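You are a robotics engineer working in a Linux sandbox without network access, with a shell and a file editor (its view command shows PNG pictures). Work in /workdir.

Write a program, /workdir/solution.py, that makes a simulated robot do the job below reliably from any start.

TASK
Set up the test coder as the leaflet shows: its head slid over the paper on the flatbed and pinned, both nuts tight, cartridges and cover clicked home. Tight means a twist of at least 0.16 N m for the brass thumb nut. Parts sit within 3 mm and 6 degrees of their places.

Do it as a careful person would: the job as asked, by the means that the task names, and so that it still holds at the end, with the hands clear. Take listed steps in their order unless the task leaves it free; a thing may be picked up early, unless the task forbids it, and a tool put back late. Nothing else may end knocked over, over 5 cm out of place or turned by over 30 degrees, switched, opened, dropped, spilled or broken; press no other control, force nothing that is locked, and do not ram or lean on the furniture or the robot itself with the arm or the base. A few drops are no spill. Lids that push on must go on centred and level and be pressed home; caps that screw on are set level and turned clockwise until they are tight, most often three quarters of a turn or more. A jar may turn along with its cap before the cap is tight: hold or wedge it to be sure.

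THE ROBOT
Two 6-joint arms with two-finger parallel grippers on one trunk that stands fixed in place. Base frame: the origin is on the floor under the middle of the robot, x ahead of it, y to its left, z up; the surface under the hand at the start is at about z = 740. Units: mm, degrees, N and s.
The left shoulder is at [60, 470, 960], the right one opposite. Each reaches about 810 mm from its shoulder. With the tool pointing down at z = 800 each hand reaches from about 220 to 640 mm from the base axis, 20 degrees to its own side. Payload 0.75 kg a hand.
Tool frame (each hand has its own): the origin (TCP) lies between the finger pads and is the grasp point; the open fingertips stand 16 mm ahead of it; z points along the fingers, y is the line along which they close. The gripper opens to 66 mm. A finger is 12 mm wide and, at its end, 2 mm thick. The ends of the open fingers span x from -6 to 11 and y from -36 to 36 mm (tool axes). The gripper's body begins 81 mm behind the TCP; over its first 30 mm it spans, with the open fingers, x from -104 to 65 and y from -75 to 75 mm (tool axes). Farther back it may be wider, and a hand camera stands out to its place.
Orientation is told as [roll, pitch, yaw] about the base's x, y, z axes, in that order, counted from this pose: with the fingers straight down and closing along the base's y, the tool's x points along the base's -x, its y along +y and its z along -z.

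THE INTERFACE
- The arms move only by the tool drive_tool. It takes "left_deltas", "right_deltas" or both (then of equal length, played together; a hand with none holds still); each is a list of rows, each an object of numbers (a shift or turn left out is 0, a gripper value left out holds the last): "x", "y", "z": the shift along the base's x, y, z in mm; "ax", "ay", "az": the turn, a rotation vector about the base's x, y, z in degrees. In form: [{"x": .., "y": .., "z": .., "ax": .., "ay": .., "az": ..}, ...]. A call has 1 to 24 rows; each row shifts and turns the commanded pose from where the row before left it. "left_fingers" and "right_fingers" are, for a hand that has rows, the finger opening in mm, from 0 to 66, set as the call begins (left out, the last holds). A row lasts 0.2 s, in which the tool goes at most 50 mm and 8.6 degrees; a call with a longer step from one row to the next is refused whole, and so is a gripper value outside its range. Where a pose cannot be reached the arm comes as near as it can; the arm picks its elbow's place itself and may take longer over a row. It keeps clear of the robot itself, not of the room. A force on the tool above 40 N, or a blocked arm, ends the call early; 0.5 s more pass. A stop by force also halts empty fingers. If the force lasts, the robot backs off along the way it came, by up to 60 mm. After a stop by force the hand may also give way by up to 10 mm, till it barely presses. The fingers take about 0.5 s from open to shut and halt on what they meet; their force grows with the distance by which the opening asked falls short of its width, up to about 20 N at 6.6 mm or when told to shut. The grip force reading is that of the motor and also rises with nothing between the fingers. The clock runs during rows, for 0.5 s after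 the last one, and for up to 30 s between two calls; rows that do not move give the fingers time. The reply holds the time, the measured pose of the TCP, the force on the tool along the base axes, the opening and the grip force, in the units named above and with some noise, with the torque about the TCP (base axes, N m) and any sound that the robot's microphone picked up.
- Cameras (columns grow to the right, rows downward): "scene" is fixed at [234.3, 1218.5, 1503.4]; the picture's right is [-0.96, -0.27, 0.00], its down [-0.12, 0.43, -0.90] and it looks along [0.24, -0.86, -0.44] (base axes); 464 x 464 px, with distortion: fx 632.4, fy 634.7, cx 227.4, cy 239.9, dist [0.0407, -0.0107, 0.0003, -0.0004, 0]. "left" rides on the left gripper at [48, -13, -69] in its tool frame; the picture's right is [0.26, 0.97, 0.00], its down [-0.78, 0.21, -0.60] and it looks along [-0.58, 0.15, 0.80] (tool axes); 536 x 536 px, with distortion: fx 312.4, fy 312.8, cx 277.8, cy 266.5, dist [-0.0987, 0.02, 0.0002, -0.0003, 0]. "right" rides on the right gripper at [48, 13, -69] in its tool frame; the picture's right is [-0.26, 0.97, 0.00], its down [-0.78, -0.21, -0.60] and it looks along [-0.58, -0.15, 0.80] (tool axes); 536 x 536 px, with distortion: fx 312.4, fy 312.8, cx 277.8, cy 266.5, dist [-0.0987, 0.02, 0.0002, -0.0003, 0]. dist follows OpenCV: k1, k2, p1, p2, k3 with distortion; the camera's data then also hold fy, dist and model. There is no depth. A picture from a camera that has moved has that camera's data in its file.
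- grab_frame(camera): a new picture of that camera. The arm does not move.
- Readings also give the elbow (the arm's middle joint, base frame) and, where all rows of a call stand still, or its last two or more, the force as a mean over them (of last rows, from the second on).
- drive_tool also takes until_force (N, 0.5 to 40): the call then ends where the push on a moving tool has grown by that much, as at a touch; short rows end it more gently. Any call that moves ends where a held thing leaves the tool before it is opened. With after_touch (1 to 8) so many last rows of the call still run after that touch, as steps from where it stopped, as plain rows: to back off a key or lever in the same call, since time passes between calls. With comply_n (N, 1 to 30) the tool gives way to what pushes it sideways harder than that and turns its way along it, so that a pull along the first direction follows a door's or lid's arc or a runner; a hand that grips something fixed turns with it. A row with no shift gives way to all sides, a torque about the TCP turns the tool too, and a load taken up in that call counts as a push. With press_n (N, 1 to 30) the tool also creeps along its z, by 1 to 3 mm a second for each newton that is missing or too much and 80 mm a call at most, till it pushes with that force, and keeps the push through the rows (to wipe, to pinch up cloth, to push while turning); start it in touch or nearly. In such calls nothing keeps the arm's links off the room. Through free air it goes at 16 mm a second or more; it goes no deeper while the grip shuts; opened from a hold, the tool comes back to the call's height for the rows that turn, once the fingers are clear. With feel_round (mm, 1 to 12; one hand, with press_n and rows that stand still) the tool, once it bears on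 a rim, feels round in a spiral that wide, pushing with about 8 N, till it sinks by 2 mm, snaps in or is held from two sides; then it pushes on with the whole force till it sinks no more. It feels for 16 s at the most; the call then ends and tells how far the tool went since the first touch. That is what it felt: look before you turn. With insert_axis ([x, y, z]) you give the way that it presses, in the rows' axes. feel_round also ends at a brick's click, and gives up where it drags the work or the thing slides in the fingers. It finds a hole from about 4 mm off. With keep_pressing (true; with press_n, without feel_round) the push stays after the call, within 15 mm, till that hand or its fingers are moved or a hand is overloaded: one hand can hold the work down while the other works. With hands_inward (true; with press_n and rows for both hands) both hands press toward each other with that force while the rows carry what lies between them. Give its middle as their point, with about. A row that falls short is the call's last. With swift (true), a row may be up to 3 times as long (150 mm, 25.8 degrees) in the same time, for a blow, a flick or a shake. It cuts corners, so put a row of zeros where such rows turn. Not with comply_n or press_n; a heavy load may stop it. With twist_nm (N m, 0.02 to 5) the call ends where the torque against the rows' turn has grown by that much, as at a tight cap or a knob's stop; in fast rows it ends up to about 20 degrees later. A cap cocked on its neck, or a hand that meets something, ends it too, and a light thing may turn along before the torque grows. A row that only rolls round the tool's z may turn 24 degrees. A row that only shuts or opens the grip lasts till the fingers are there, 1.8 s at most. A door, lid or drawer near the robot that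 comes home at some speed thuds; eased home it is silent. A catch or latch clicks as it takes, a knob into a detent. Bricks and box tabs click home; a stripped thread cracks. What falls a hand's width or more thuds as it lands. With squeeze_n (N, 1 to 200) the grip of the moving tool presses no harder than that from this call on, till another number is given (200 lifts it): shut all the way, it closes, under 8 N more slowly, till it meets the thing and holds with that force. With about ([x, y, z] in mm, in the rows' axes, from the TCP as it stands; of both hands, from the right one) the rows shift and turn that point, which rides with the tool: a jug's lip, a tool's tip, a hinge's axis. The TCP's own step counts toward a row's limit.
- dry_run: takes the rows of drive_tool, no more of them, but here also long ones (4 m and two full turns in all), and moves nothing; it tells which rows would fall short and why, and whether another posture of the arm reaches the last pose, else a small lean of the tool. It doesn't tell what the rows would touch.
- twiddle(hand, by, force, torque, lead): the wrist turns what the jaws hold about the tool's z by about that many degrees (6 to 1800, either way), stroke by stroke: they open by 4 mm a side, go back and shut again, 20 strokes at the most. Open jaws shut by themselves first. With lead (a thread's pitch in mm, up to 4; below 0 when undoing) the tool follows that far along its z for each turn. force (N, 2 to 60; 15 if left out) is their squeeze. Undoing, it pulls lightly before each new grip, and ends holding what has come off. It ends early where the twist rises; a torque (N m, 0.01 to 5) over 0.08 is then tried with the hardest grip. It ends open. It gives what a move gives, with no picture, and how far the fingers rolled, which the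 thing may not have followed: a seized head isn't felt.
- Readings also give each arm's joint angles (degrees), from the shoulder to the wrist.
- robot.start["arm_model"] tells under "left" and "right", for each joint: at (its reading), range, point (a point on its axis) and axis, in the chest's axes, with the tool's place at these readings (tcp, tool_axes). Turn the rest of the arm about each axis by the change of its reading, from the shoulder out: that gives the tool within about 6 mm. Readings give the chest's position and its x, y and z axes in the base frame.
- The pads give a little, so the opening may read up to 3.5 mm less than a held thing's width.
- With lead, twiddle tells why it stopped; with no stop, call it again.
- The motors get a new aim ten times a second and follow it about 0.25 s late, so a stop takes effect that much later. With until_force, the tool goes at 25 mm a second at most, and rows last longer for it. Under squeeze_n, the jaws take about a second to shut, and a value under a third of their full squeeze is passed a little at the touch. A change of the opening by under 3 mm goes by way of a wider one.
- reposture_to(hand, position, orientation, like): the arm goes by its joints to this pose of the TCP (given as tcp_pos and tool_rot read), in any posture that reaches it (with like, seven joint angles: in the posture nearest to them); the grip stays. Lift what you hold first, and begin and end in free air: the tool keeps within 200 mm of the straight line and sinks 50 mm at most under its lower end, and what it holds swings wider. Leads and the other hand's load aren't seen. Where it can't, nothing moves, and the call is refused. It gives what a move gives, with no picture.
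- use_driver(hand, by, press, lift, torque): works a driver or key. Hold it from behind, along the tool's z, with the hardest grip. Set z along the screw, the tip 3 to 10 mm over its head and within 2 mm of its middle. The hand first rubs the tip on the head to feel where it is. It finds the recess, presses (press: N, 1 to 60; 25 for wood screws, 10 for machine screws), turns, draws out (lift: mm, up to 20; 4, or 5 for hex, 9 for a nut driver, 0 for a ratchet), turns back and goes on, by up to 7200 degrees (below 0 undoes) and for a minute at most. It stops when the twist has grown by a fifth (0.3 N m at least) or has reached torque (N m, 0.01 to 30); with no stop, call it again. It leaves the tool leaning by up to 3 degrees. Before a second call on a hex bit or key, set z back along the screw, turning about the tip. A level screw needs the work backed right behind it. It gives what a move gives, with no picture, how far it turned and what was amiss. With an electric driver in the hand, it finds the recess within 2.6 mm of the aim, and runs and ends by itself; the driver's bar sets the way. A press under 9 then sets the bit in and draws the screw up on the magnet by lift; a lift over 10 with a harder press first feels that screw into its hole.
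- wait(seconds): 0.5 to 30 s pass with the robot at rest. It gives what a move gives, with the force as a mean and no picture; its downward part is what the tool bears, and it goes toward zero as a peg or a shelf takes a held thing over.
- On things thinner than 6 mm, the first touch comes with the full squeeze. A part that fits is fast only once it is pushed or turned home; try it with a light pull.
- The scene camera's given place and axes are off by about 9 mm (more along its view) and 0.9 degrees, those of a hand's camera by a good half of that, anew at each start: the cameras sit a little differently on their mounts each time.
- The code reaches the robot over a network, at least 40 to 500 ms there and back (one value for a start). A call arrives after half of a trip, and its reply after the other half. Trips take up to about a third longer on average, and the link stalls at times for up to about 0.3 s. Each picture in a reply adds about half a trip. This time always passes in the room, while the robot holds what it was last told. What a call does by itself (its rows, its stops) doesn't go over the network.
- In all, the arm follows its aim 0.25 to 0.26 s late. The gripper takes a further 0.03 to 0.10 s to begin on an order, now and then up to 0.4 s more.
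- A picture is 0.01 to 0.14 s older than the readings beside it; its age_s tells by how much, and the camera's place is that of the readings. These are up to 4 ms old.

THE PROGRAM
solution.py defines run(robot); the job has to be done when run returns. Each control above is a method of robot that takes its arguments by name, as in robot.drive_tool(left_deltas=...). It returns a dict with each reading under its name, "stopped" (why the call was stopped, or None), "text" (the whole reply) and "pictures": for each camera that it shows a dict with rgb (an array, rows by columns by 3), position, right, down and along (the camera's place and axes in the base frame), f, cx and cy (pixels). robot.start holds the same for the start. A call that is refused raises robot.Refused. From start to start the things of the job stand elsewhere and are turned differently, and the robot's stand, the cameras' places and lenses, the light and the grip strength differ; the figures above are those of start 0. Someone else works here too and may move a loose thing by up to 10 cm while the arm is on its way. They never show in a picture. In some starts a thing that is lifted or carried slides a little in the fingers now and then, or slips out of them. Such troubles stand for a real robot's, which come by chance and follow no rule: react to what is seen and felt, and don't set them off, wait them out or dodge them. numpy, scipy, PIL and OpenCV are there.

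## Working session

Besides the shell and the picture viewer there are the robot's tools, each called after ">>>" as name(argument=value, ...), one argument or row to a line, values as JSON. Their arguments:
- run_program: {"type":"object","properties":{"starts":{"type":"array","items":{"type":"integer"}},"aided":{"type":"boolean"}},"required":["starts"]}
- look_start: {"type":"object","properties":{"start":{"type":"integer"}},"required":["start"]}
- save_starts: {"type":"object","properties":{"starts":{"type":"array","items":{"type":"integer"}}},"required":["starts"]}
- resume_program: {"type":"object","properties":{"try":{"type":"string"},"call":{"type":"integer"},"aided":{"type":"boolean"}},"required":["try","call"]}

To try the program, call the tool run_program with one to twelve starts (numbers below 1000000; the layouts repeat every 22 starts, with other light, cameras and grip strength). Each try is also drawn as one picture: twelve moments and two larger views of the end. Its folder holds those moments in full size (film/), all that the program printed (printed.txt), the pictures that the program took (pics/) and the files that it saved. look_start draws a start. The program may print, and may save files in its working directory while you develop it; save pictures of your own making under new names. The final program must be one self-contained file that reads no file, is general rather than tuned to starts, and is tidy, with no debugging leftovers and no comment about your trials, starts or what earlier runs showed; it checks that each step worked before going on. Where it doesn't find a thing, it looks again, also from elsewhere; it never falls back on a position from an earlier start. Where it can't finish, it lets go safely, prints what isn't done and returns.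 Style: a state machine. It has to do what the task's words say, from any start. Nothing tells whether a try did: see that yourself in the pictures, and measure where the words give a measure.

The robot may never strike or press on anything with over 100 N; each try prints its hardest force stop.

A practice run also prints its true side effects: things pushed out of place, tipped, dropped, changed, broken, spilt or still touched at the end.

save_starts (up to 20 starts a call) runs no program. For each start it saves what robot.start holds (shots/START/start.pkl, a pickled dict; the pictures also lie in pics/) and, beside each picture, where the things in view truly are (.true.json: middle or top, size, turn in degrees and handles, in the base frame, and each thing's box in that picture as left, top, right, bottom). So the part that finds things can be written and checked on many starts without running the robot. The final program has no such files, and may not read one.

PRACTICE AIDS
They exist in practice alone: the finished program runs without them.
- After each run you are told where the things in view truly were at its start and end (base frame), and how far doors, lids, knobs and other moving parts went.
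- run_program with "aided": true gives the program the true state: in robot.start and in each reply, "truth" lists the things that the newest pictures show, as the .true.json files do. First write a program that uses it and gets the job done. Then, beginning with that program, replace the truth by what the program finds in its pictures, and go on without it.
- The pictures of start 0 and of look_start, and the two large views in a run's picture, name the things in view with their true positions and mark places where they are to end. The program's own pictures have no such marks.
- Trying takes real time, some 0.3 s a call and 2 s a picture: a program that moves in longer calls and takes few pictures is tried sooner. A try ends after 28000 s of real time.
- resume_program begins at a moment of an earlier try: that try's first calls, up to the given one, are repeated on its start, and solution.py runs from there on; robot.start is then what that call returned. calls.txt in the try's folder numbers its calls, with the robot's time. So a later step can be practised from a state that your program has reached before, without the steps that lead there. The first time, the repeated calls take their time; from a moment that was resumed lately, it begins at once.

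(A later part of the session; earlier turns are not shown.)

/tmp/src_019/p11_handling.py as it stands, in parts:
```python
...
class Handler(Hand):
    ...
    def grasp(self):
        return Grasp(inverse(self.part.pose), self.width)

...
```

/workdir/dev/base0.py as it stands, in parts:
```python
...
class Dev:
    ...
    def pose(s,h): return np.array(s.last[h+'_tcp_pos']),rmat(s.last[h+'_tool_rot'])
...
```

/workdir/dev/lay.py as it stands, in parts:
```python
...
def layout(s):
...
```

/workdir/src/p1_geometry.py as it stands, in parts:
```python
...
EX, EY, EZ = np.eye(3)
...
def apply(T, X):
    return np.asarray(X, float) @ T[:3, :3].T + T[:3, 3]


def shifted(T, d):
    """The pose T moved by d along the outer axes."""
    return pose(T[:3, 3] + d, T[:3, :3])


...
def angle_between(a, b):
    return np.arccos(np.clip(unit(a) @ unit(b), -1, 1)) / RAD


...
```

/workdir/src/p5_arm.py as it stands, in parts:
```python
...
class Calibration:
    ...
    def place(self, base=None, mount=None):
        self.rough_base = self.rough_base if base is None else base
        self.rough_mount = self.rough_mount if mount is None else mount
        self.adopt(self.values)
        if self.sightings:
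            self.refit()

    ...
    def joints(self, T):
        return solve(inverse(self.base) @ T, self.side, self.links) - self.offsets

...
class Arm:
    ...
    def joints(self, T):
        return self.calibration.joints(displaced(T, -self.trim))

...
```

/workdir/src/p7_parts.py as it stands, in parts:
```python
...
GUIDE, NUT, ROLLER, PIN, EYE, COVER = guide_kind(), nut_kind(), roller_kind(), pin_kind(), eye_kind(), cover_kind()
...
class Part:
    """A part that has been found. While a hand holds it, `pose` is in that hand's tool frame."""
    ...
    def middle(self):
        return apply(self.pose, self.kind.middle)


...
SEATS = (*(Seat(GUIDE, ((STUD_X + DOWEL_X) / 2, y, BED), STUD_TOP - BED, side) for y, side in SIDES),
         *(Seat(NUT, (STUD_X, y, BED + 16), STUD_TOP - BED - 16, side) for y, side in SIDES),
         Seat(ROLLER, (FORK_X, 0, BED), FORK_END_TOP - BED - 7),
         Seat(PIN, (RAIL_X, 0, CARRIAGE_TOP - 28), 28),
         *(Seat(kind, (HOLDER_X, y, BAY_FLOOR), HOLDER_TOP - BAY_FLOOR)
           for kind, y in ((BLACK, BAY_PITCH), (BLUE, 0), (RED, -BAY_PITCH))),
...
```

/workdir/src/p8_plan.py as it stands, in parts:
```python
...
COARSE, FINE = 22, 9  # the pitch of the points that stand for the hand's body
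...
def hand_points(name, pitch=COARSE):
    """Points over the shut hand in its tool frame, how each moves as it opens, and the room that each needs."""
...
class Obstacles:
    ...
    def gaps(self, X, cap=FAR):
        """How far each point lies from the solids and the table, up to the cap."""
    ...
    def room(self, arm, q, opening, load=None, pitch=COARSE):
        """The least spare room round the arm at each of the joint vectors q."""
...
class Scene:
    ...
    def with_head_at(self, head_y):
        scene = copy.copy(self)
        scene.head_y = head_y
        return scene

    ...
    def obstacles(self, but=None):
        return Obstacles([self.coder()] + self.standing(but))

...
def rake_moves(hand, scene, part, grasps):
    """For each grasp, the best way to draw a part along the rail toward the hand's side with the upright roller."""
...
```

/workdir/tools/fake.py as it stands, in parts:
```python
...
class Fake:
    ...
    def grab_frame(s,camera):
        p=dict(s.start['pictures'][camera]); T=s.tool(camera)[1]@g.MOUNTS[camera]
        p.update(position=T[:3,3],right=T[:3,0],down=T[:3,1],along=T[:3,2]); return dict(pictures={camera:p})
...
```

```bash
cd /workdir; for f in $(grep -l "RAKE cost" runs/*/say.txt); do echo "$(dirname $f | cut -c6-) $(grep -c 'RAKE cost' $f) $(grep 'RAKE cost' $f | head -1 | cut -c1-120) | $(head -1 $(dirname $f)/printed.txt | cut -c1-30)"; done; f=$(grep -l "RAKE cost" runs/*/say.txt | tail -1); grep -E "RAKE|EDGE|found|black" $f | cut -c1-150 | head -24
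```

```text
027_start26 1 [284] RAKE cost 7.2 q [  43.8   65.9   34.9  -34.5   32.1 -134.1] axle [ 0.   8.7 99.6] | The coder is set up.
027_start4 1 [311] RAKE cost 7.4 q [  43.9   65.3   36.2  -35.1   31.6 -133.4] axle [ 0.   8.7 99.6] | The coder is set up.
027_start48 1 [331] RAKE cost 7.3 q [  43.8   65.6   35.5  -34.8   32.  -133.7] axle [ 0.   8.7 99.6] | The coder is set up.
027_start70 1 [281] RAKE cost 7.9 q [  43.9   65.1   36.7  -35.3   31.4 -133.2] axle [ 0.   8.7 99.6] | The coder is set up.
028_start114 1 [382] RAKE cost 7.8 q [  43.9   65.7   35.6  -35.    31.8 -133.4] axle [ 0.   8.7 99.6] | The coder is set up.
028_start92 2 [290] RAKE cost 7.6 q [  43.9   65.6   35.5  -34.7   31.8 -133.8] axle [ 0.   8.7 99.6] | The coder is set up.
029_start136 1 [288] RAKE cost 7.7 q [  43.9   65.3   36.5  -35.5   31.5 -133. ] axle [ 0.   8.7 99.6] | The coder is set up.
029_start158 3 [288] RAKE cost 7.2 q [  43.9   65.5   35.9  -35.2   31.6 -133.3] axle [ 0.   8.7 99.6] | The coder is set up.
029_start92 1 [291] RAKE cost 7.0 q [  43.9   65.2   36.3  -35.2   31.5 -133.3] axle [ 0.   8.7 99.6] | The coder is set up.
032_start312 1 [295] RAKE cost 7.2 q [  43.9   65.3   36.2  -35.3   31.6 -133.2] axle [ 0.   8.7 99.6] | The coder is set up.
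[31] table [-160.9  324.1 -545.5  649.5] leaflet [289. 315.   0.   0.   0.  -9.] [('roller', array([  61.5, -250.2,   20. ])), ('paper guide', array([
[266] STRANDED ('black cartridge', array([191.9, 119.3,  30. ]))
[295] RAKE cost 7.2 q [  43.9   65.3   36.2  -35.3   31.6 -133.2] axle [ 0.   8.7 99.6]
[302]   RAKE at [-0.1  1.4 -3.9] [ 10.5 -11.   -5.3]
[303]   RAKED [-1.4  8.5 -3.5] [ 12.2 -13.5  -5.4]
[304]   RAKED [-1.2 23.3 -0.9] [ 11.4 -11.5  -6.3]
[305]   RAKED [ 0.5 39.7 -0.2] [ 10.7 -10.4  -5.2]
[306]   RAKED [-0.5 59.4  0.3] [10.  -9.6 -4.7]
[307]   RAKED [-0.3 81.9  0.1] [ 6.9 -8.  -6.4]
[308]   RAKED [ 1.4 65.1  5.7] [-7.5  7.8  1.4]
[320] found [('black cartridge', array([207.3, 180.4,  30. ]), np.float64(0.9999998955535137))]
[392] FETCH black cartridge left cost 14.7 4.7 rough width 20.0 lean 41 [207.3 180.4  30. ] [  2.5  -6.7 -40.2   6.8   0.4  30.7  -0.    0.3]
[396]    sees black cartridge 0.89 0.92 96 [ 0.3 -0.8 -0.3  0.   0.  -0.6]
[401]   EDGE [ 0.  0. 10.] [-1.3  0.1  2.7] [-2.   0.4  2.1] [15.4 -8.1 -5.3]
[402]   EDGE [-0.   4.3 13.3] [-1.2  3.5  6.2] [-2.   3.6  5.7] [15.3 -8.7 -4.1]
[410] FETCH black cartridge right cost 1.0 0.1 direct width 40 lean 7 [-72.7 140.8  52.9] 
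[413]    sees black cartridge 0.89 0.91 129 [-2.  -0.3 -0.1 -0.1  0.  -2.6]
[420] FIT black cartridge cost 0.8 lean 8 q [ 40.3  50.1  55.3   7.4  69.6 128.3]
[427]   TRY black cartridge None miss [ 1.2 -0.3  5.7] slid [-0.4 -0.2 -3.6] -0.1
```

```bash
cd /workdir; ls runs/044_start1038/film; cat > solution.py <<'EOF'
def run(robot):
    print("\n".join(l for l in robot.start["text"].split("\n") if not l.startswith(("right", "chest"))))
    for camera in ("left", "scene"):
        robot.grab_frame(camera=camera)
EOF
sed -n 1,310p src/p5_arm.py | sed -n '/^class Arm/,$p'
```

```text
00_0s.png
01_42s.png
02_85s.png
03_127s.png
04_165s.png
05_240s.png
06_299s.png
07_412s.png
08_546s.png
09_753s.png
10_883s.png
11_994s.png
class Arm:
    """Drives one arm. Poses given to it are true tool poses in the coder's frame.

    A joint only moves once its aim leads it by its play. So every move first takes up the play in
    the direction of travel, and the estimate of the aim is corrected by how the joints follow it.
    """

    def __init__(self, robot, name):
        self.robot, self.name, self.side = robot, name, 1 if name == "right" else -1
        self.calibration = Calibration(self.side, MOUNTS[name])
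        self.trim = np.zeros(6)
        self.has_clicked = False
        self.take(robot.start)
        self.forget_aim()

    def take(self, reply):
        R = Rotation.from_euler("xyz", reply[self.name + "_tool_rot"], degrees=True).as_matrix()
        by_motors = np.delete(np.array(reply[self.name + "_joint angles"], float), 2)
        by_pose = solve(pose(reply[self.name + "_tcp_pos"], R @ FINGERS_DOWN), self.side)
        self.q = by_pose if np.abs(by_pose - by_motors).max() < 0.5 else by_motors
        self.force = np.array(reply[self.name + "_contact_force"], float)
        self.twist = float(np.dot(reply[self.name + "_moment"], R[:, 2]))
        self.opening = float(reply[self.name + "_gripper_width"])
        self.has_clicked = self.has_clicked or any(sound in str(reply.get("heard")) for sound in ("snap", "click"))
        self.reply = reply

    def forget_aim(self):
        self.aim = Chain(self.q - Chain(self.q, self.side).sag(), self.side).tool
        self.doubt = (2 * PLAY + 0.3) ** 2
        self.ways = np.zeros(6)

    @property
    def tool(self):
        return displaced(self.calibration.tool(self.q), self.trim)

    def joints(self, T):
        return self.calibration.joints(displaced(T, -self.trim))

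    def slack(self):
        """How far each joint's aim leads it."""
        return np.nan_to_num(solve(self.aim, self.side) - self.q + Chain(self.q, self.side).sag())

    @property
    def is_blocked(self):
        return self.force[2] > BLOCKED

    def send(self, aims, fingers=None, row_turn=ROW_TURN, **options):
        """Plays the aims as rows. Tells whether all of them were played."""
        rows = []
        for aim in aims:
            step = difference(aim, self.aim)
            parts = int(max(np.linalg.norm(step[:3]) / ROW_SHIFT, np.linalg.norm(step[3:]) / row_turn)) + 1
            rows += [dict(zip(("x", "y", "z", "ax", "ay", "az"), np.round(step / parts, 4).tolist()))] * parts
            self.aim = aim
        if fingers is not None:
            options[self.name + "_fingers"] = float(np.clip(fingers, 0, OPEN))
        for first in range(0, len(rows), ROWS_A_CALL):
            self.take(self.robot.drive_tool(**{self.name + "_deltas": rows[first:first + ROWS_A_CALL]}, **options))
            if self.reply["stopped"] or "out of reach" in self.reply["text"]:
                self.forget_aim()
                return False
        return True

    def aims_along(self, path, pushes=None):
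        """Aims that take the joints along the path, and the way each joint last goes."""
        path = np.vstack([self.q, path])
        ways, slacks = np.zeros(6), []
        last = path[0].copy()
        for k in range(1, len(path)):
            ahead = path[min(k + 1, len(path) - 1)] - last
            moving = np.abs(ahead) > 0.025
            ways[moving], last[moving] = np.sign(ahead[moving]), path[k, moving]
            slacks.append(ways * PLAY)
        chain = Chain(path, self.side)
        aims = path - chain.sag() + np.array(slacks[:1] + slacks)
        if pushes is not None:
            forces = np.vstack([np.zeros(3), pushes]) @ self.calibration.base[:3, :3]
            aims += GIVE * chain.torques(forces[:, None], chain.tool[:, :3, 3])
        aims[:, 1], aims[:, 2] = np.minimum(aims[:, 1], SHOULDER_END), np.maximum(aims[:, 2], ELBOW_BEND + 3)
        return list(Chain(aims, self.side).tool), ways

    def follow(self, path, free=True, rest=0, pushes=None, fingers=None):
        """Goes along a path of joint vectors; in free air the arm learns where its aim is."""
        before = self.q
        aims, ways = self.aims_along(path, pushes)
        if not self.send(aims + aims[-1:] * rest, fingers):
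            return False
        self.doubt += np.minimum(0.4, 0.05 + 0.01 * np.abs(self.q - before).sum()) ** 2
        self.doubt += (0.2 * PLAY * (ways - self.ways)) ** 2
        self.ways = np.where(ways == 0, self.ways, ways)
        if free and not self.is_blocked:
            self.correct_aim(ways, before)
        return True

    def correct_aim(self, ways, before):
        """A joint that has moved trails its aim by its play, and none trails it by more."""
        slack, moved = self.slack(), self.q - before
        ways = np.where(ways == 0, np.sign(moved) * (np.abs(moved) > SCATTER), ways)
        trailing = np.where(ways == 0, np.clip(slack, -PLAY, PLAY), ways * PLAY)
        gain = self.doubt / (self.doubt + SCATTER ** 2)
        self.doubt *= 1 - gain * np.abs(ways)
        self.aim = Chain(self.q - Chain(self.q, self.side).sag() + slack + gain * (trailing - slack), self.side).tool

    def swing(self, stops, speed=1.0, fingers=None):
        """Goes through the given joint vectors, all joints in step between one and the next."""
        corners = np.vstack([self.q, stops])
        path = np.vstack([np.linspace(a, b, 12, endpoint=False) for a, b in zip(corners, corners[1:])] + [corners[-1]])
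        tools = Chain(path, self.side).tool
        steps = differences(tools[1:], tools[:-1])
        rows = np.maximum(np.linalg.norm(steps[:, :3], axis=1) / ROW_SHIFT, np.linalg.norm(steps[:, 3:], axis=1) / ROW_TURN)
        rows = np.r_[0, np.cumsum(rows + 1e-6)]
        marks = rows[-1] * eased(int(rows[-1] / (0.95 * speed) + 2.5))
        return self.follow(np.stack([np.interp(marks, rows, joint) for joint in path.T], 1), rest=1, fingers=fingers)

    def line_to(self, goal, step):
        """Joint vectors on the straight way to a pose, about `step` mm apart."""
        start, way = self.tool, difference(goal, self.tool)
        rows = int(max(np.linalg.norm(way[:3]) / step, np.linalg.norm(way[3:]) / 5) + 1.5)
        path = np.array([self.joints(T) for T in between(start, goal, eased(rows))])
        return path[np.isfinite(path).all(1)]

    def glide(self, goal, step=12.0, free=True, rest=1, fingers=None):
        """Goes straight to a pose."""
        path = self.line_to(goal, step)
        return len(path) > 0 and self.follow(path, free, rest, fingers=fingers)

    def rub(self, point, shifts, forces):
        """Shifts a point that rides with the tool while it bears down with these forces.

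        The wrist alone moves it sideways, since a turn of the shoulder or the elbow would upset the force.
        """
        chain, base = self.calibration.chain(self.q), self.calibration.base[:3, :3]
        slopes = np.c_[np.cross(chain.axes, apply(chain.tool, point) - chain.pivots) @ base.T * RAD, chain.axes[:, 2]]
        slopes *= np.array([0, 1, 0, 1, 1, 1])[:, None]
        path = self.q + shifts @ np.linalg.solve(slopes @ slopes.T + 0.05 * np.eye(6), slopes[:, :3]).T
        path[:, 1] = np.maximum.accumulate(np.maximum(path[:, 1], self.q[1] + 0.03))
        return self.follow(path, False, 1, np.outer(np.broadcast_to(forces, len(path)), -EZ))

    def ease(self):
        """Takes the load off the hand: the aim goes to the middle of each joint's play."""
        self.ways = np.zeros(6)
        self.send([Chain(self.q - Chain(self.q, self.side).sag(), self.side).tool])

    def roll(self, angle, step=ROW_ROLL, fingers=None, **options):
        """Turns the hand about its own axis, once the fingers have gone to their opening."""
        aims = [self.aim @ spin(share * angle) for share in np.linspace(0, 1, int(abs(angle) / step) + 2)[1:]]
        return self.send([self.aim] * (0 if fingers is None else 4) + aims, fingers, ROW_ROLL + 1, **options)

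    def miss(self, goal, point=TIP):
        """How far a point that rides with the tool lies from where it would at the goal."""
        return apply(self.tool, point) - apply(goal, point)

    def settle(self, goal, tolerance=0.5, point=TIP, tries=4):
        """Corrects until the point lies within the tolerance of where it would at the goal."""
        for _ in range(tries):
            if np.linalg.norm(self.miss(goal, point) * (1, 1, 0.5)) < tolerance or not self.glide(goal, 4.0):
                break
        return np.linalg.norm(self.miss(goal, point) * (1, 1, 0.5)) < 2 * tolerance

    def set_fingers(self, opening, **options):
        self.send([self.aim] * 2, opening, **options)
```

>>> resume_program(
  try="044_start1038",
  call=350,
)

```text
start 1038: the program ran to its end; ended at 700 s after 2 calls; force stops 6, the hardest at 46 N; side effects: tc roller is still touched; tc head is still touched; picture: runs/045_start1038/film.png
truly, at the start (base frame, mm): paper guide middle [325.0, -268.0, 748.0], turned 82.0 degrees; paper guide middle [409.0, -325.0, 748.0], turned 59.0 degrees; hold-down roller middle [512.0, -350.0, 760.0], turned -90.0 degrees; lock pin middle [642.0, -364.0, 750.0], turned -85.0 degrees; photo eye middle [695.0, -438.0, 764.0], turned 158.0 degrees; brass thumb nut middle [382.0, -532.0, 748.0], turned 44.0 degrees; brass thumb nut middle [391.0, -383.0, 748.0], turned 36.0 degrees; print cartridge middle [641.0, 19.0, 770.0], turned 82.0 degrees; print cartridge middle [378.0, 245.0, 770.0], turned 151.0 degrees; print cartridge middle [498.0, 328.0, 770.0], turned -130.0 degrees; head cover middle [542.0, 201.0, 765.0], turned -9.0 degrees; coder head middle [524.0, 47.0, 807.0], slid to 0.0 (shut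 0.0, open 215.0)
truly, at the end (base frame, mm): paper guide middle [411.0, -39.0, 770.0], turned -90.0 degrees; paper guide middle [411.0, -161.0, 770.0], turned -90.0 degrees; hold-down roller middle [640.0, -4.0, 807.0], turned -82.0 degrees; lock pin middle [642.0, -364.0, 750.0], turned -85.0 degrees; photo eye middle [695.0, -438.0, 764.0], turned 158.0 degrees; brass thumb nut middle [395.0, -161.0, 786.0], turned -138.0 degrees; print cartridge middle [642.0, 21.0, 770.0], turned 82.0 degrees; print cartridge middle [378.0, 245.0, 770.0], turned 151.0 degrees; print cartridge middle [498.0, 328.0, 770.0], turned -130.0 degrees; head cover middle [542.0, 201.0, 765.0], turned -9.0 degrees; coder head middle [524.0, 47.0, 807.0], slid to -0.0 (shut 0.0, open 215.0); leaflet middle [827.0, 203.0, 873.0], turned -97.0 degrees
truly, parts that move: coder head slides from 0 (shut) to 215 (open) mm: 0 at the start, 0 to 0 on the way, -0 at the end
time_s: 699.3
left_tcp_pos: [633.8, 3.9, 844.3]
left_tool_rot: [7.7, 53.0, 162.5]
left_contact_force: [9.2, -6.4, -6.1]
left_moment: [0.12, 0.03, 0.2]
left_gripper_width: 20.5
left_grip_force: 33.1
left_joint angles: [42.3, 63.0, 0.0, 42.4, -29.7, 25.1, -137.8]
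left_elbow: [278.7, 274.3, 1043.8]
left joints allow a turn about the tool's z of: [40.0, -310.0]
stops so far: 6, the hardest at 46 N
stopped in row 5 (left hand): the force on the tool passed its limit at 46 N (the readings are from after the stop); the commanded pose is now the measured one
```

```bash
cd /workdir; cp bak/final_044.py solution.py; ls runs/045_start1038/pics
```

```text
396_left.json
396_left.png
397_scene.json
397_scene.png
```

```bash
cd /workdir; cat tools/t_rake2.py | head -40; cat tools/fake.py | head -50; sed -n 1,40p src/p4_things.py | grep -v "^$" | cut -c1-170; grep -n "BODY_BOXES\|CAMERA_BOX" -A3 src/p3_gripper.py | head -20; grep -n "^PLAY\|^JOINT_LOW\|^JOINT_HIGH\|^SHOULDER_END\|BLOCKED" src/p5_arm.py | head
```

```text
import sys; sys.path.insert(0,'/workdir/dev')
from lay import *
sc,hands,M=layout(4)
p=min(sc.parts,key=lambda p:np.linalg.norm(p.middle[:2]-(191,119)))
sc.parts=[x for x in sc.parts if x.kind not in (GUIDE,NUT,ROLLER)]
for s in SEATS[:4]:
    x=Part(s.kind,s.pose); x.seat=s; sc.parts.append(x)
h=hands[0]; H=float(sys.argv[1]); lo=float(sys.argv[2])
G=[(yg,g) for yg in (47,) for g in grasps_round(np.array((0,yg,10.)),EX,22) if -0.88<g.pose[2,2]<-0.55 and g.pose[1,2]<0]
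for yg,g in G:
    out=[]
    for hy in (145.3,40):
        ob=sc.with_head_at(hy).obstacles()
        O=grid(np.arange(lo,21,5),np.arange(-20,26,5),np.arange(0,360,5))
        R=about(0,O[:,0])@about(1,O[:,1])@about(2,O[:,2])@turn((90,0,0))
        tot=np.zeros(len(O)); rm=np.full(len(O),30.)
        for y in (88,110,135,160):
            T=np.tile(np.eye(4),(len(O),1,1)); T[:,:3,:3]=R; T[:,:3,3]=np.array((191,y,H))-R@(0,-60.5,11)
            tools=T@g.pose; c=reach_costs(h,tools); tot=np.maximum(tot,c); ok=np.flatnonzero(np.isfinite(tot))
            if len(ok): rm[ok]=np.minimum(rm[ok],ob.room(h,h.calibration.joints(tools[ok]),22,None,9))
            if y==88: q0=h.calibration.joints(tools)
        sco=tot+8*np.exp(-np.maximum(rm,-20)/6); k=np.argmin(sco)
        out.append('head %3.0f cost %.1f room %.1f %s q %s'%(hy,tot[k],rm[k],O[k],q0[k].round(0)))
    print(h.name[0],yg,'alpha %.0f'%angle_between(g.pose[:3,2],-EY),'cam %+.0f'%np.sign(-g.pose[1,0]),'|',' | '.join(out),flush=True)
# crude stand-in robot: ideal kinematics, repeats the start picture. Only for catching slips in the code.
import os; os.environ['OPENBLAS_NUM_THREADS']='1'
import sys,pickle,runpy,numpy as np
from scipy.spatial.transform import Rotation
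S=runpy.run_path('/workdir/solution.py'); g=type('g',(),S)
class Fake:
    Refused=RuntimeError
    def __init__(s,n):
        s.start=pickle.load(open(f'/workdir/shots/{n}/start.pkl','rb')); s.r=dict(s.start)
        s.aim={}
        for h,side in(('left',-1),('right',1)):
            q=np.delete(s.start[h+'_joint angles'],2); s.aim[h]=g.Chain(q-g.Chain(q,side).sag(),side).tool
    def tool(s,h):
        side=1 if h=='right' else -1; q=g.solve(s.aim[h],side); q=q+g.Chain(q,side).sag(); return q,g.Chain(q,side).tool
    def drive_tool(s,**k):
        for h in s.aim:
            rows=k.get(h+'_deltas',[]); assert len(rows)<=24
            for r in rows:
                d=np.array([r.get(a,0) for a in('x','y','z','ax','ay','az')]); assert np.linalg.norm(d[:3])<=50 and np.linalg.norm(d[3:])<=8.6
                s.aim[h]=g.displaced(s.aim[h],d)
            q,T=s.tool(h); s.r[h+'_tcp_pos']=T[:3,3]; s.r[h+'_tool_rot']=Rotation.from_matrix(T[:3,:3]@g.FINGERS_DOWN).as_euler('xyz',degrees=True); s.r[h+'_joint angles']=np.insert(q,2,0)
            if h+'_fingers' in k: s.r[h+'_gripper_width']=k[h+'_fingers']
        s.r['stopped']=None; s.r['pictures']={}; return dict(s.r)
    def grab_frame(s,camera):
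        p=dict(s.start['pictures'][camera]); T=s.tool(camera)[1]@g.MOUNTS[camera]
        p.update(position=T[:3,3],right=T[:3,0],down=T[:3,1],along=T[:3,2]); return dict(pictures={camera:p})
os.chdir('/tmp'); g.run(Fake(int(sys.argv[1])))
from p3_gripper import *  # local
# ---------------------------------------------------------------------------------------------
# The coder. Its frame has the origin on the table, under the paper's middle line, with x away
# from the robot. All planning is done in this frame.
# ---------------------------------------------------------------------------------------------
BED = 22.9
STUD_X, DOWEL_X, STUD_Y, STUD_TOP = -54.6, -22.6, 61.1, 47.0
FORK_X, FORK_TOP, FORK_END_TOP = -96.7, 44.6, 38.5
RAIL_X, CARRIAGE_TOP = 114.8, 121.7
HOLDER_X, HOLDER_TOP, BAY_FLOOR, BAY_PITCH = 34.4, 68.6, 33.0, 24.05
RING_Y, RING_TOP = 57.15, 64.1
RACK_X, RACK_Y, RACK_TOP = 120.4, -250.2, 14.6
HEAD_PARKED = 145.3
ALONG_Y = pose(R=turn((90, 0, 0)))
FACING_ROBOT = pose(R=np.array([[0, 0, -1], [-1, 0, 0], [0, 1, 0]]))
def ground(X):
    """The height of what a part would rest on at these places: the flatbed or the table."""
    return BED * ((X[..., 0] > -115) & (X[..., 0] < 132) & (X[..., 1] > -129) & (X[..., 1] < 230))
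def on_rack(X):
    return (np.abs(X[..., 0] - 90) < 52) & (np.abs(X[..., 1] - RACK_Y) < 76)
def coder_frame():
    """The flatbed with its paper, studs, forks and rail, and the rack beside it."""
    s = Shape(4.0)
    s.box(-114.8, 132, -129, 229.6, 0, 22, weight=0.2, crease=0, head=0)
    s.patch(rectangle(-110.9, 94.1, 49.2, 222.3), BED, weight=0.6, sides=(1, 2, 3))
    s.patch(rectangle(-110.9, 94.1, -122.3, -49.2), BED, weight=0.6, sides=(0, 1, 3))
    s.patch(rectangle(-113.4, 130, -49.2, 49.2), BED, (0.7, 0.6, -0.3), sides=(0, 2))
    for k in range(5):
        x = -110.8 + 52.1 * k
        s.patch(rectangle(x, x + 46, -43.4, 43.4), BED, (-0.3, -0.1, 0.95), 1.2, None if k < 4 else (3,))
    for side in (1, -1):
        s.cylinder(STUD_X, side * STUD_Y, 2.9, BED, STUD_TOP, weight=0.5, crease=0, head=0)
16:CAMERA_BOX = (-8, 8, -8, 8, -19, -2)
17:BODY_BOXES = ((np.eye(4), (-26, 20, -75, 75, -100, -79)), (np.eye(4), (20, 48, -16, 16, -90, -83)),
18-              (np.eye(4), (-62, -26, -15, 15, -126, -100)), (np.eye(4), (-38, 20, -26, 26, -225, -100)),
19-              (from_vector((-82.5, 0, -104.7, 0, 25, 0)), (-21, 21, -21, 21, -25, 0)))
20-
9:JOINT_LOW = np.array([-170, -95, 22, -150, 14, -171])
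10:JOINT_HIGH = np.array([170, 68.6, 165, 150, 122, 171])
11:SHOULDER_END = 68.0
12:PLAY = np.array([0.12, 0.74, 0.42, 0.16, 0.16, 0.17])
17:BLOCKED = 4.2
194:        return self.force[2] > BLOCKED
```

```bash
cd /workdir; sed -n 41,71p src/p4_things.py | grep -v "^$" | cut -c1-150; cat dev/lay.py | head -30; cat > tools/t_rake3.py <<'EOF'
import sys; sys.path.insert(0,'/workdir/dev')
from lay import *
np.set_printoptions(precision=1,suppress=True,linewidth=200)
sc,hands,M=layout(4)
p=min(sc.parts,key=lambda p:np.linalg.norm(p.middle[:2]-(191,119)))
sc.parts=[x for x in sc.parts if x.kind not in (GUIDE,NUT,ROLLER)]
for s in SEATS[:4]:
    x=Part(s.kind,s.pose); x.seat=s; sc.parts.append(x)
h=hands[0]
pts,spr,needs=hand_points(h.name,FINE)
for hy in (145.3,100,70,40,20,0):
    s2=sc.with_head_at(hy); ob=s2.obstacles(p)
    ms=[m for m in rake_moves(h,s2,p,ROLLER.grasps) if m.cost<np.inf]
    print('head',hy,'moves',len(ms))
    for m in sorted(ms,key=lambda m:m.cost)[:3]:
        tools=np.array([shifted(m.tool,d*m.way) for d in range(0,81,10)])
        q=h.calibration.joints(tools)
        rooms=ob.room(h,q,22,None,FINE)
        k=rooms.argmin(); X=apply(tools[k],pts+22*spr); g=ob.gaps(X)-needs; j=g.argmin()
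        print('   cost %.1f'%m.cost,'alpha %.0f'%angle_between(m.grasp.pose[:3,2],-EY),'q',q[0],'axle',m.place[:3,1]*100,'rooms',rooms.round(0),'at',pts[j],X[j])
EOF
python3 tools/t_rake3.py
```

```text
        s.cylinder(DOWEL_X, side * STUD_Y, 2.9, BED, 34, weight=0.5, crease=0, head=0)
        s.box(FORK_X - 10.9, FORK_X + 10.9, *sorted((side * 61.55, side * 65.05)), BED, FORK_END_TOP, crease=0.3)
        for way in (1, -1):
            prong = np.array([(4.6, BED), (10.9, BED), (10.9, FORK_TOP), (7.2, FORK_TOP), (4.6, 40.9)])
            s.prism((prong * (way, 1) + (FORK_X, 0))[::way], *sorted((side * 53.27, side * 61.05)),
                    crease=0.3, frame=ALONG_Y)
            s.box(*sorted((61.5 + way * 5.3, 61.5 + way * 11.8)), *sorted((RACK_Y + side * 52, RACK_Y + side * 60)),
                  1, 22.6, weight=0.5, crease=0.3, foot=0)
    s.cylinder(152, 43, 22, -57, 57, weight=0, frame=ALONG_Y)
    s.box(100.4, 128.7, 216.8, 228.1, 22, 116.5, weight=0.6, crease=0.2, foot=0)
    s.box(100.4, 128.7, -127.6, -116.6, 22, 116.5, weight=0.6, crease=0.2, foot=0)
    s.box(104.6, 125, -120, 220, 79.3, 110.4).hole(RAIL_X, 0, 4.46, 110.4)
    s.box(101.3, 139.4, RACK_Y - 75, RACK_Y + 75, 0, RACK_TOP, foot=0)
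    s.hole(RACK_X, RACK_Y + 40, 4.55, RACK_TOP).hole(RACK_X, RACK_Y - 40, 9.4, RACK_TOP)
    s.patch(rectangle(39.4, 101.3, RACK_Y - 75, RACK_Y + 75), 1, DARK, 0.5, (0, 2, 3))
    return s
def coder_head():
    """The carriage with the cartridge holder and the ring, standing over the paper."""
    s = Shape(3.0)
    s.box(94.6, 134.8, -31.7, 31.7, 113, CARRIAGE_TOP, foot=0).hole(RAIL_X, 0, 4.46, CARRIAGE_TOP)
    s.box(94.6, 103.5, -31.7, 31.7, 44, 114, weight=0.6, crease=0.3, head=0)
    s.box(126, 134.8, -31.7, 31.7, 70, 114, weight=0)
    s.box(57, 96, -19.8, 19.8, 48, 63.8, weight=0.5, crease=0.3, foot=0)
    s.box(10.05, 58.75, -38.4, 38.4, BAY_FLOOR, HOLDER_TOP, foot=0.3)
    for y in (-BAY_PITCH, 0, BAY_PITCH):
        s.patch(rectangle(HOLDER_X - 20.55, HOLDER_X + 20.55, y - 10.47, y + 10.47), HOLDER_TOP, DARK)
        s.patch(rectangle(y - 10.75, y + 10.75, 52, 67.3), -10.05, BRIGHT, 0.6, (1, 2, 3), FACING_ROBOT)
    s.cylinder(HOLDER_X, RING_Y, 14.55, 51.4, RING_TOP, weight=0.6, crease=0.4, foot=0.3)
    return s.hole(HOLDER_X, RING_Y, 9.36, RING_TOP, 0.8)
from data import *
from layouts import things
LF=[(285,337,-7.5),(243,307,-18),(285,283,6),(249,380,-4.5),(288,313,-6),(294,313,-10.5),(321,307,0),(303,390,-9),(237,294,6),(312,277,-6),(315,284,-3),(252,377,4.5),(276,397,-19.5),(273,360,-18),(243,386,-1.5),(186,390,1.5),(243,404,6),(276,353,-16.5),(267,360,-9),(255,263,0),(195,297,-1.5),(255,374,1.5)]
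EXTRA={16:[('paper guide',248,212,-2)],18:[('lock pin',668,297,-37)]}
def layout(s):
    T=things(s)+[dict(name=n,centre=[x,y,750],yaw=a) for n,x,y,a in EXTRA.get(s,[])]; H=[t for t in T if t['name']=='coder head'][0]['centre']; M=np.array([H[0]-74,H[1]-147,740.])
    sc=Scene(); sc.leaflet=on_table(*LF[s%22]); sc.parts=[p for p in (from_truth({**t,'p':t['centre']-M}) for t in T) if p]; sc.table=np.array([[-165,325],[-550,650.]])
    for p,k in zip([p for p in sc.parts if p.kind is BLUE],np.roll([BLACK,BLUE,RED],s)): p.kind=k
    rb=type('r',(),dict(Refused=KeyError,start=pickle.load(open(f'/workdir/shots/{s}/start.pkl','rb'))))
    hands=[Hand(rb,h,sc) for h in('left','right')]
    for h in hands: h.calibration.place(pose(-M))
    return sc,hands,M
head 145.3 moves 4
   cost 6.2 alpha 52 q [  40.9   65.3   33.6  -15.1   32.  -151.9] axle [ 8.7  8.7 99.2] rooms [7. 7. 6. 6. 6. 6. 6. 6. 6.] at [-21.8  24.1 -38. ] [137.8 130.1 128.9]
   cost 6.7 alpha 52 q [  44.3   65.5   34.8  -34.2   33.3 -133.6] axle [ 0.   4.4 99.9] rooms [2. 2. 0. 0. 0. 0. 0. 0. 0.] at [-21.8   5.2 -38. ] [136.7 176.  123.3]
   cost 7.0 alpha 45 q [ 44.3  62.4  39.4 -32.3  33.1  45.8] axle [-8.7  8.7 99.2] rooms [0. 0. 0. 0. 0. 0. 2. 3. 3.] at [ 50.9  -5.2 -70.2] [ 91.8 145.5 125. ]
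head 100 moves 6
   cost 5.4 alpha 45 q [ 37.6  61.6  40.2  16.2  29.5 -23.7] axle [-8.7  4.3 99.5] rooms [ 1.  1.  1.  1.  2.  0. -0. -0.  2.] at [ 57.2  -6.9 -65.4] [115.6 230.3 119. ]
   cost 5.6 alpha 45 q [ 37.7  62.3  38.7  15.8  30.2 -23.2] axle [-8.7  4.3 99.5] rooms [ 1.  1.  1.  1.  4.  0. -0. -0.  2.] at [ 57.2  -6.9 -65.4] [116.9 218.7 119.2]
   cost 6.3 alpha 52 q [  40.9   65.3   33.6  -15.1   32.  -151.9] axle [ 8.7  8.7 99.2] rooms [ 6.  6.  6.  6.  6.  7. 12. 12. 13.] at [-21.8  24.1 -38. ] [137.8 130.1 128.9]
head 70 moves 11
   cost 5.0 alpha 38 q [ 37.6  60.   42.4  16.5  31.7 -29.2] axle [-17.4   8.6  98.1] rooms [2. 6. 7. 4. 3. 2. 2. 3. 6.] at [ 14. -14. -10.] [138.  101.8 114. ]
   cost 5.1 alpha 45 q [ 36.4  62.9  37.5  23.   32.9 -33.6] axle [-8.7  4.3 99.5] rooms [ 3.  6.  6.  6.  1. -0. -0.  1.  3.] at [ 57.2  -6.9 -65.4] [121.6 215.7 119.3]
   cost 5.4 alpha 38 q [ 36.7  61.9  38.2  21.1  35.8 -37.3] axle [-17.4   8.6  98.1] rooms [3. 7. 7. 5. 3. 3. 3. 4. 7.] at [  5.6 -17.7 -19. ] [134.8 101.2 126. ]
head 40 moves 16
   cost 4.0 alpha 38 q [40.6 60.8 40.  -1.6 32.5 -5.1] axle [-17.4   4.3  98.4] rooms [7. 7. 7. 7. 7. 6. 4. 4. 4.] at [ 57.2  -6.9 -65.4] [100.1 222.6 123.4]
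   cost 4.1 alpha 38 q [  43.8   61.2   40.6  -22.4   34.1 -153.4] axle [-17.4   4.3  98.4] rooms [5. 5. 5. 5. 5. 5. 5. 5. 5.] at [-14.8  17.7 -19. ] [128.4  84.6 117.1]
   cost 4.2 alpha 38 q [ 39.7  60.5  41.1   9.3  32.4 -30.5] axle [-25.9  -0.   96.6] rooms [2. 2. 2. 2. 2. 2. 2. 2. 2.] at [ 15.9 -17.7 -19. ] [122.2 147.7 114.2]
head 20 moves 16
   cost 4.0 alpha 38 q [40.6 60.8 40.  -1.6 32.5 -5.1] axle [-17.4   4.3  98.4] rooms [7. 7. 7. 7. 7. 6. 4. 4. 4.] at [ 57.2  -6.9 -65.4] [100.1 222.6 123.4]
   cost 4.1 alpha 38 q [  43.8   61.2   40.6  -22.4   34.1 -153.4] axle [-17.4   4.3  98.4] rooms [5. 5. 5. 5. 5. 5. 5. 5. 5.] at [-14.8  17.7 -19. ] [128.4  84.6 117.1]
   cost 4.2 alpha 38 q [ 39.7  60.5  41.1   9.3  32.4 -30.5] axle [-25.9  -0.   96.6] rooms [2. 2. 2. 2. 2. 2. 2. 2. 2.] at [ 15.9 -17.7 -19. ] [122.2 147.7 114.2]
head 0 moves 16
   cost 4.0 alpha 38 q [40.6 60.8 40.  -1.6 32.5 -5.1] axle [-17.4   4.3  98.4] rooms [7. 7. 7. 7. 7. 6. 4. 4. 4.] at [ 57.2  -6.9 -65.4] [100.1 222.6 123.4]
   cost 4.1 alpha 38 q [  43.8   61.2   40.6  -22.4   34.1 -153.4] axle [-17.4   4.3  98.4] rooms [5. 5. 5. 5. 5. 5. 5. 5. 5.] at [-14.8  17.7 -19. ] [128.4  84.6 117.1]
   cost 4.2 alpha 38 q [ 39.7  60.5  41.1   9.3  32.4 -30.5] axle [-25.9  -0.   96.6] rooms [2. 2. 2. 2. 2. 2. 2. 2. 2.] at [ 15.9 -17.7 -19. ] [122.2 147.7 114.2]
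```

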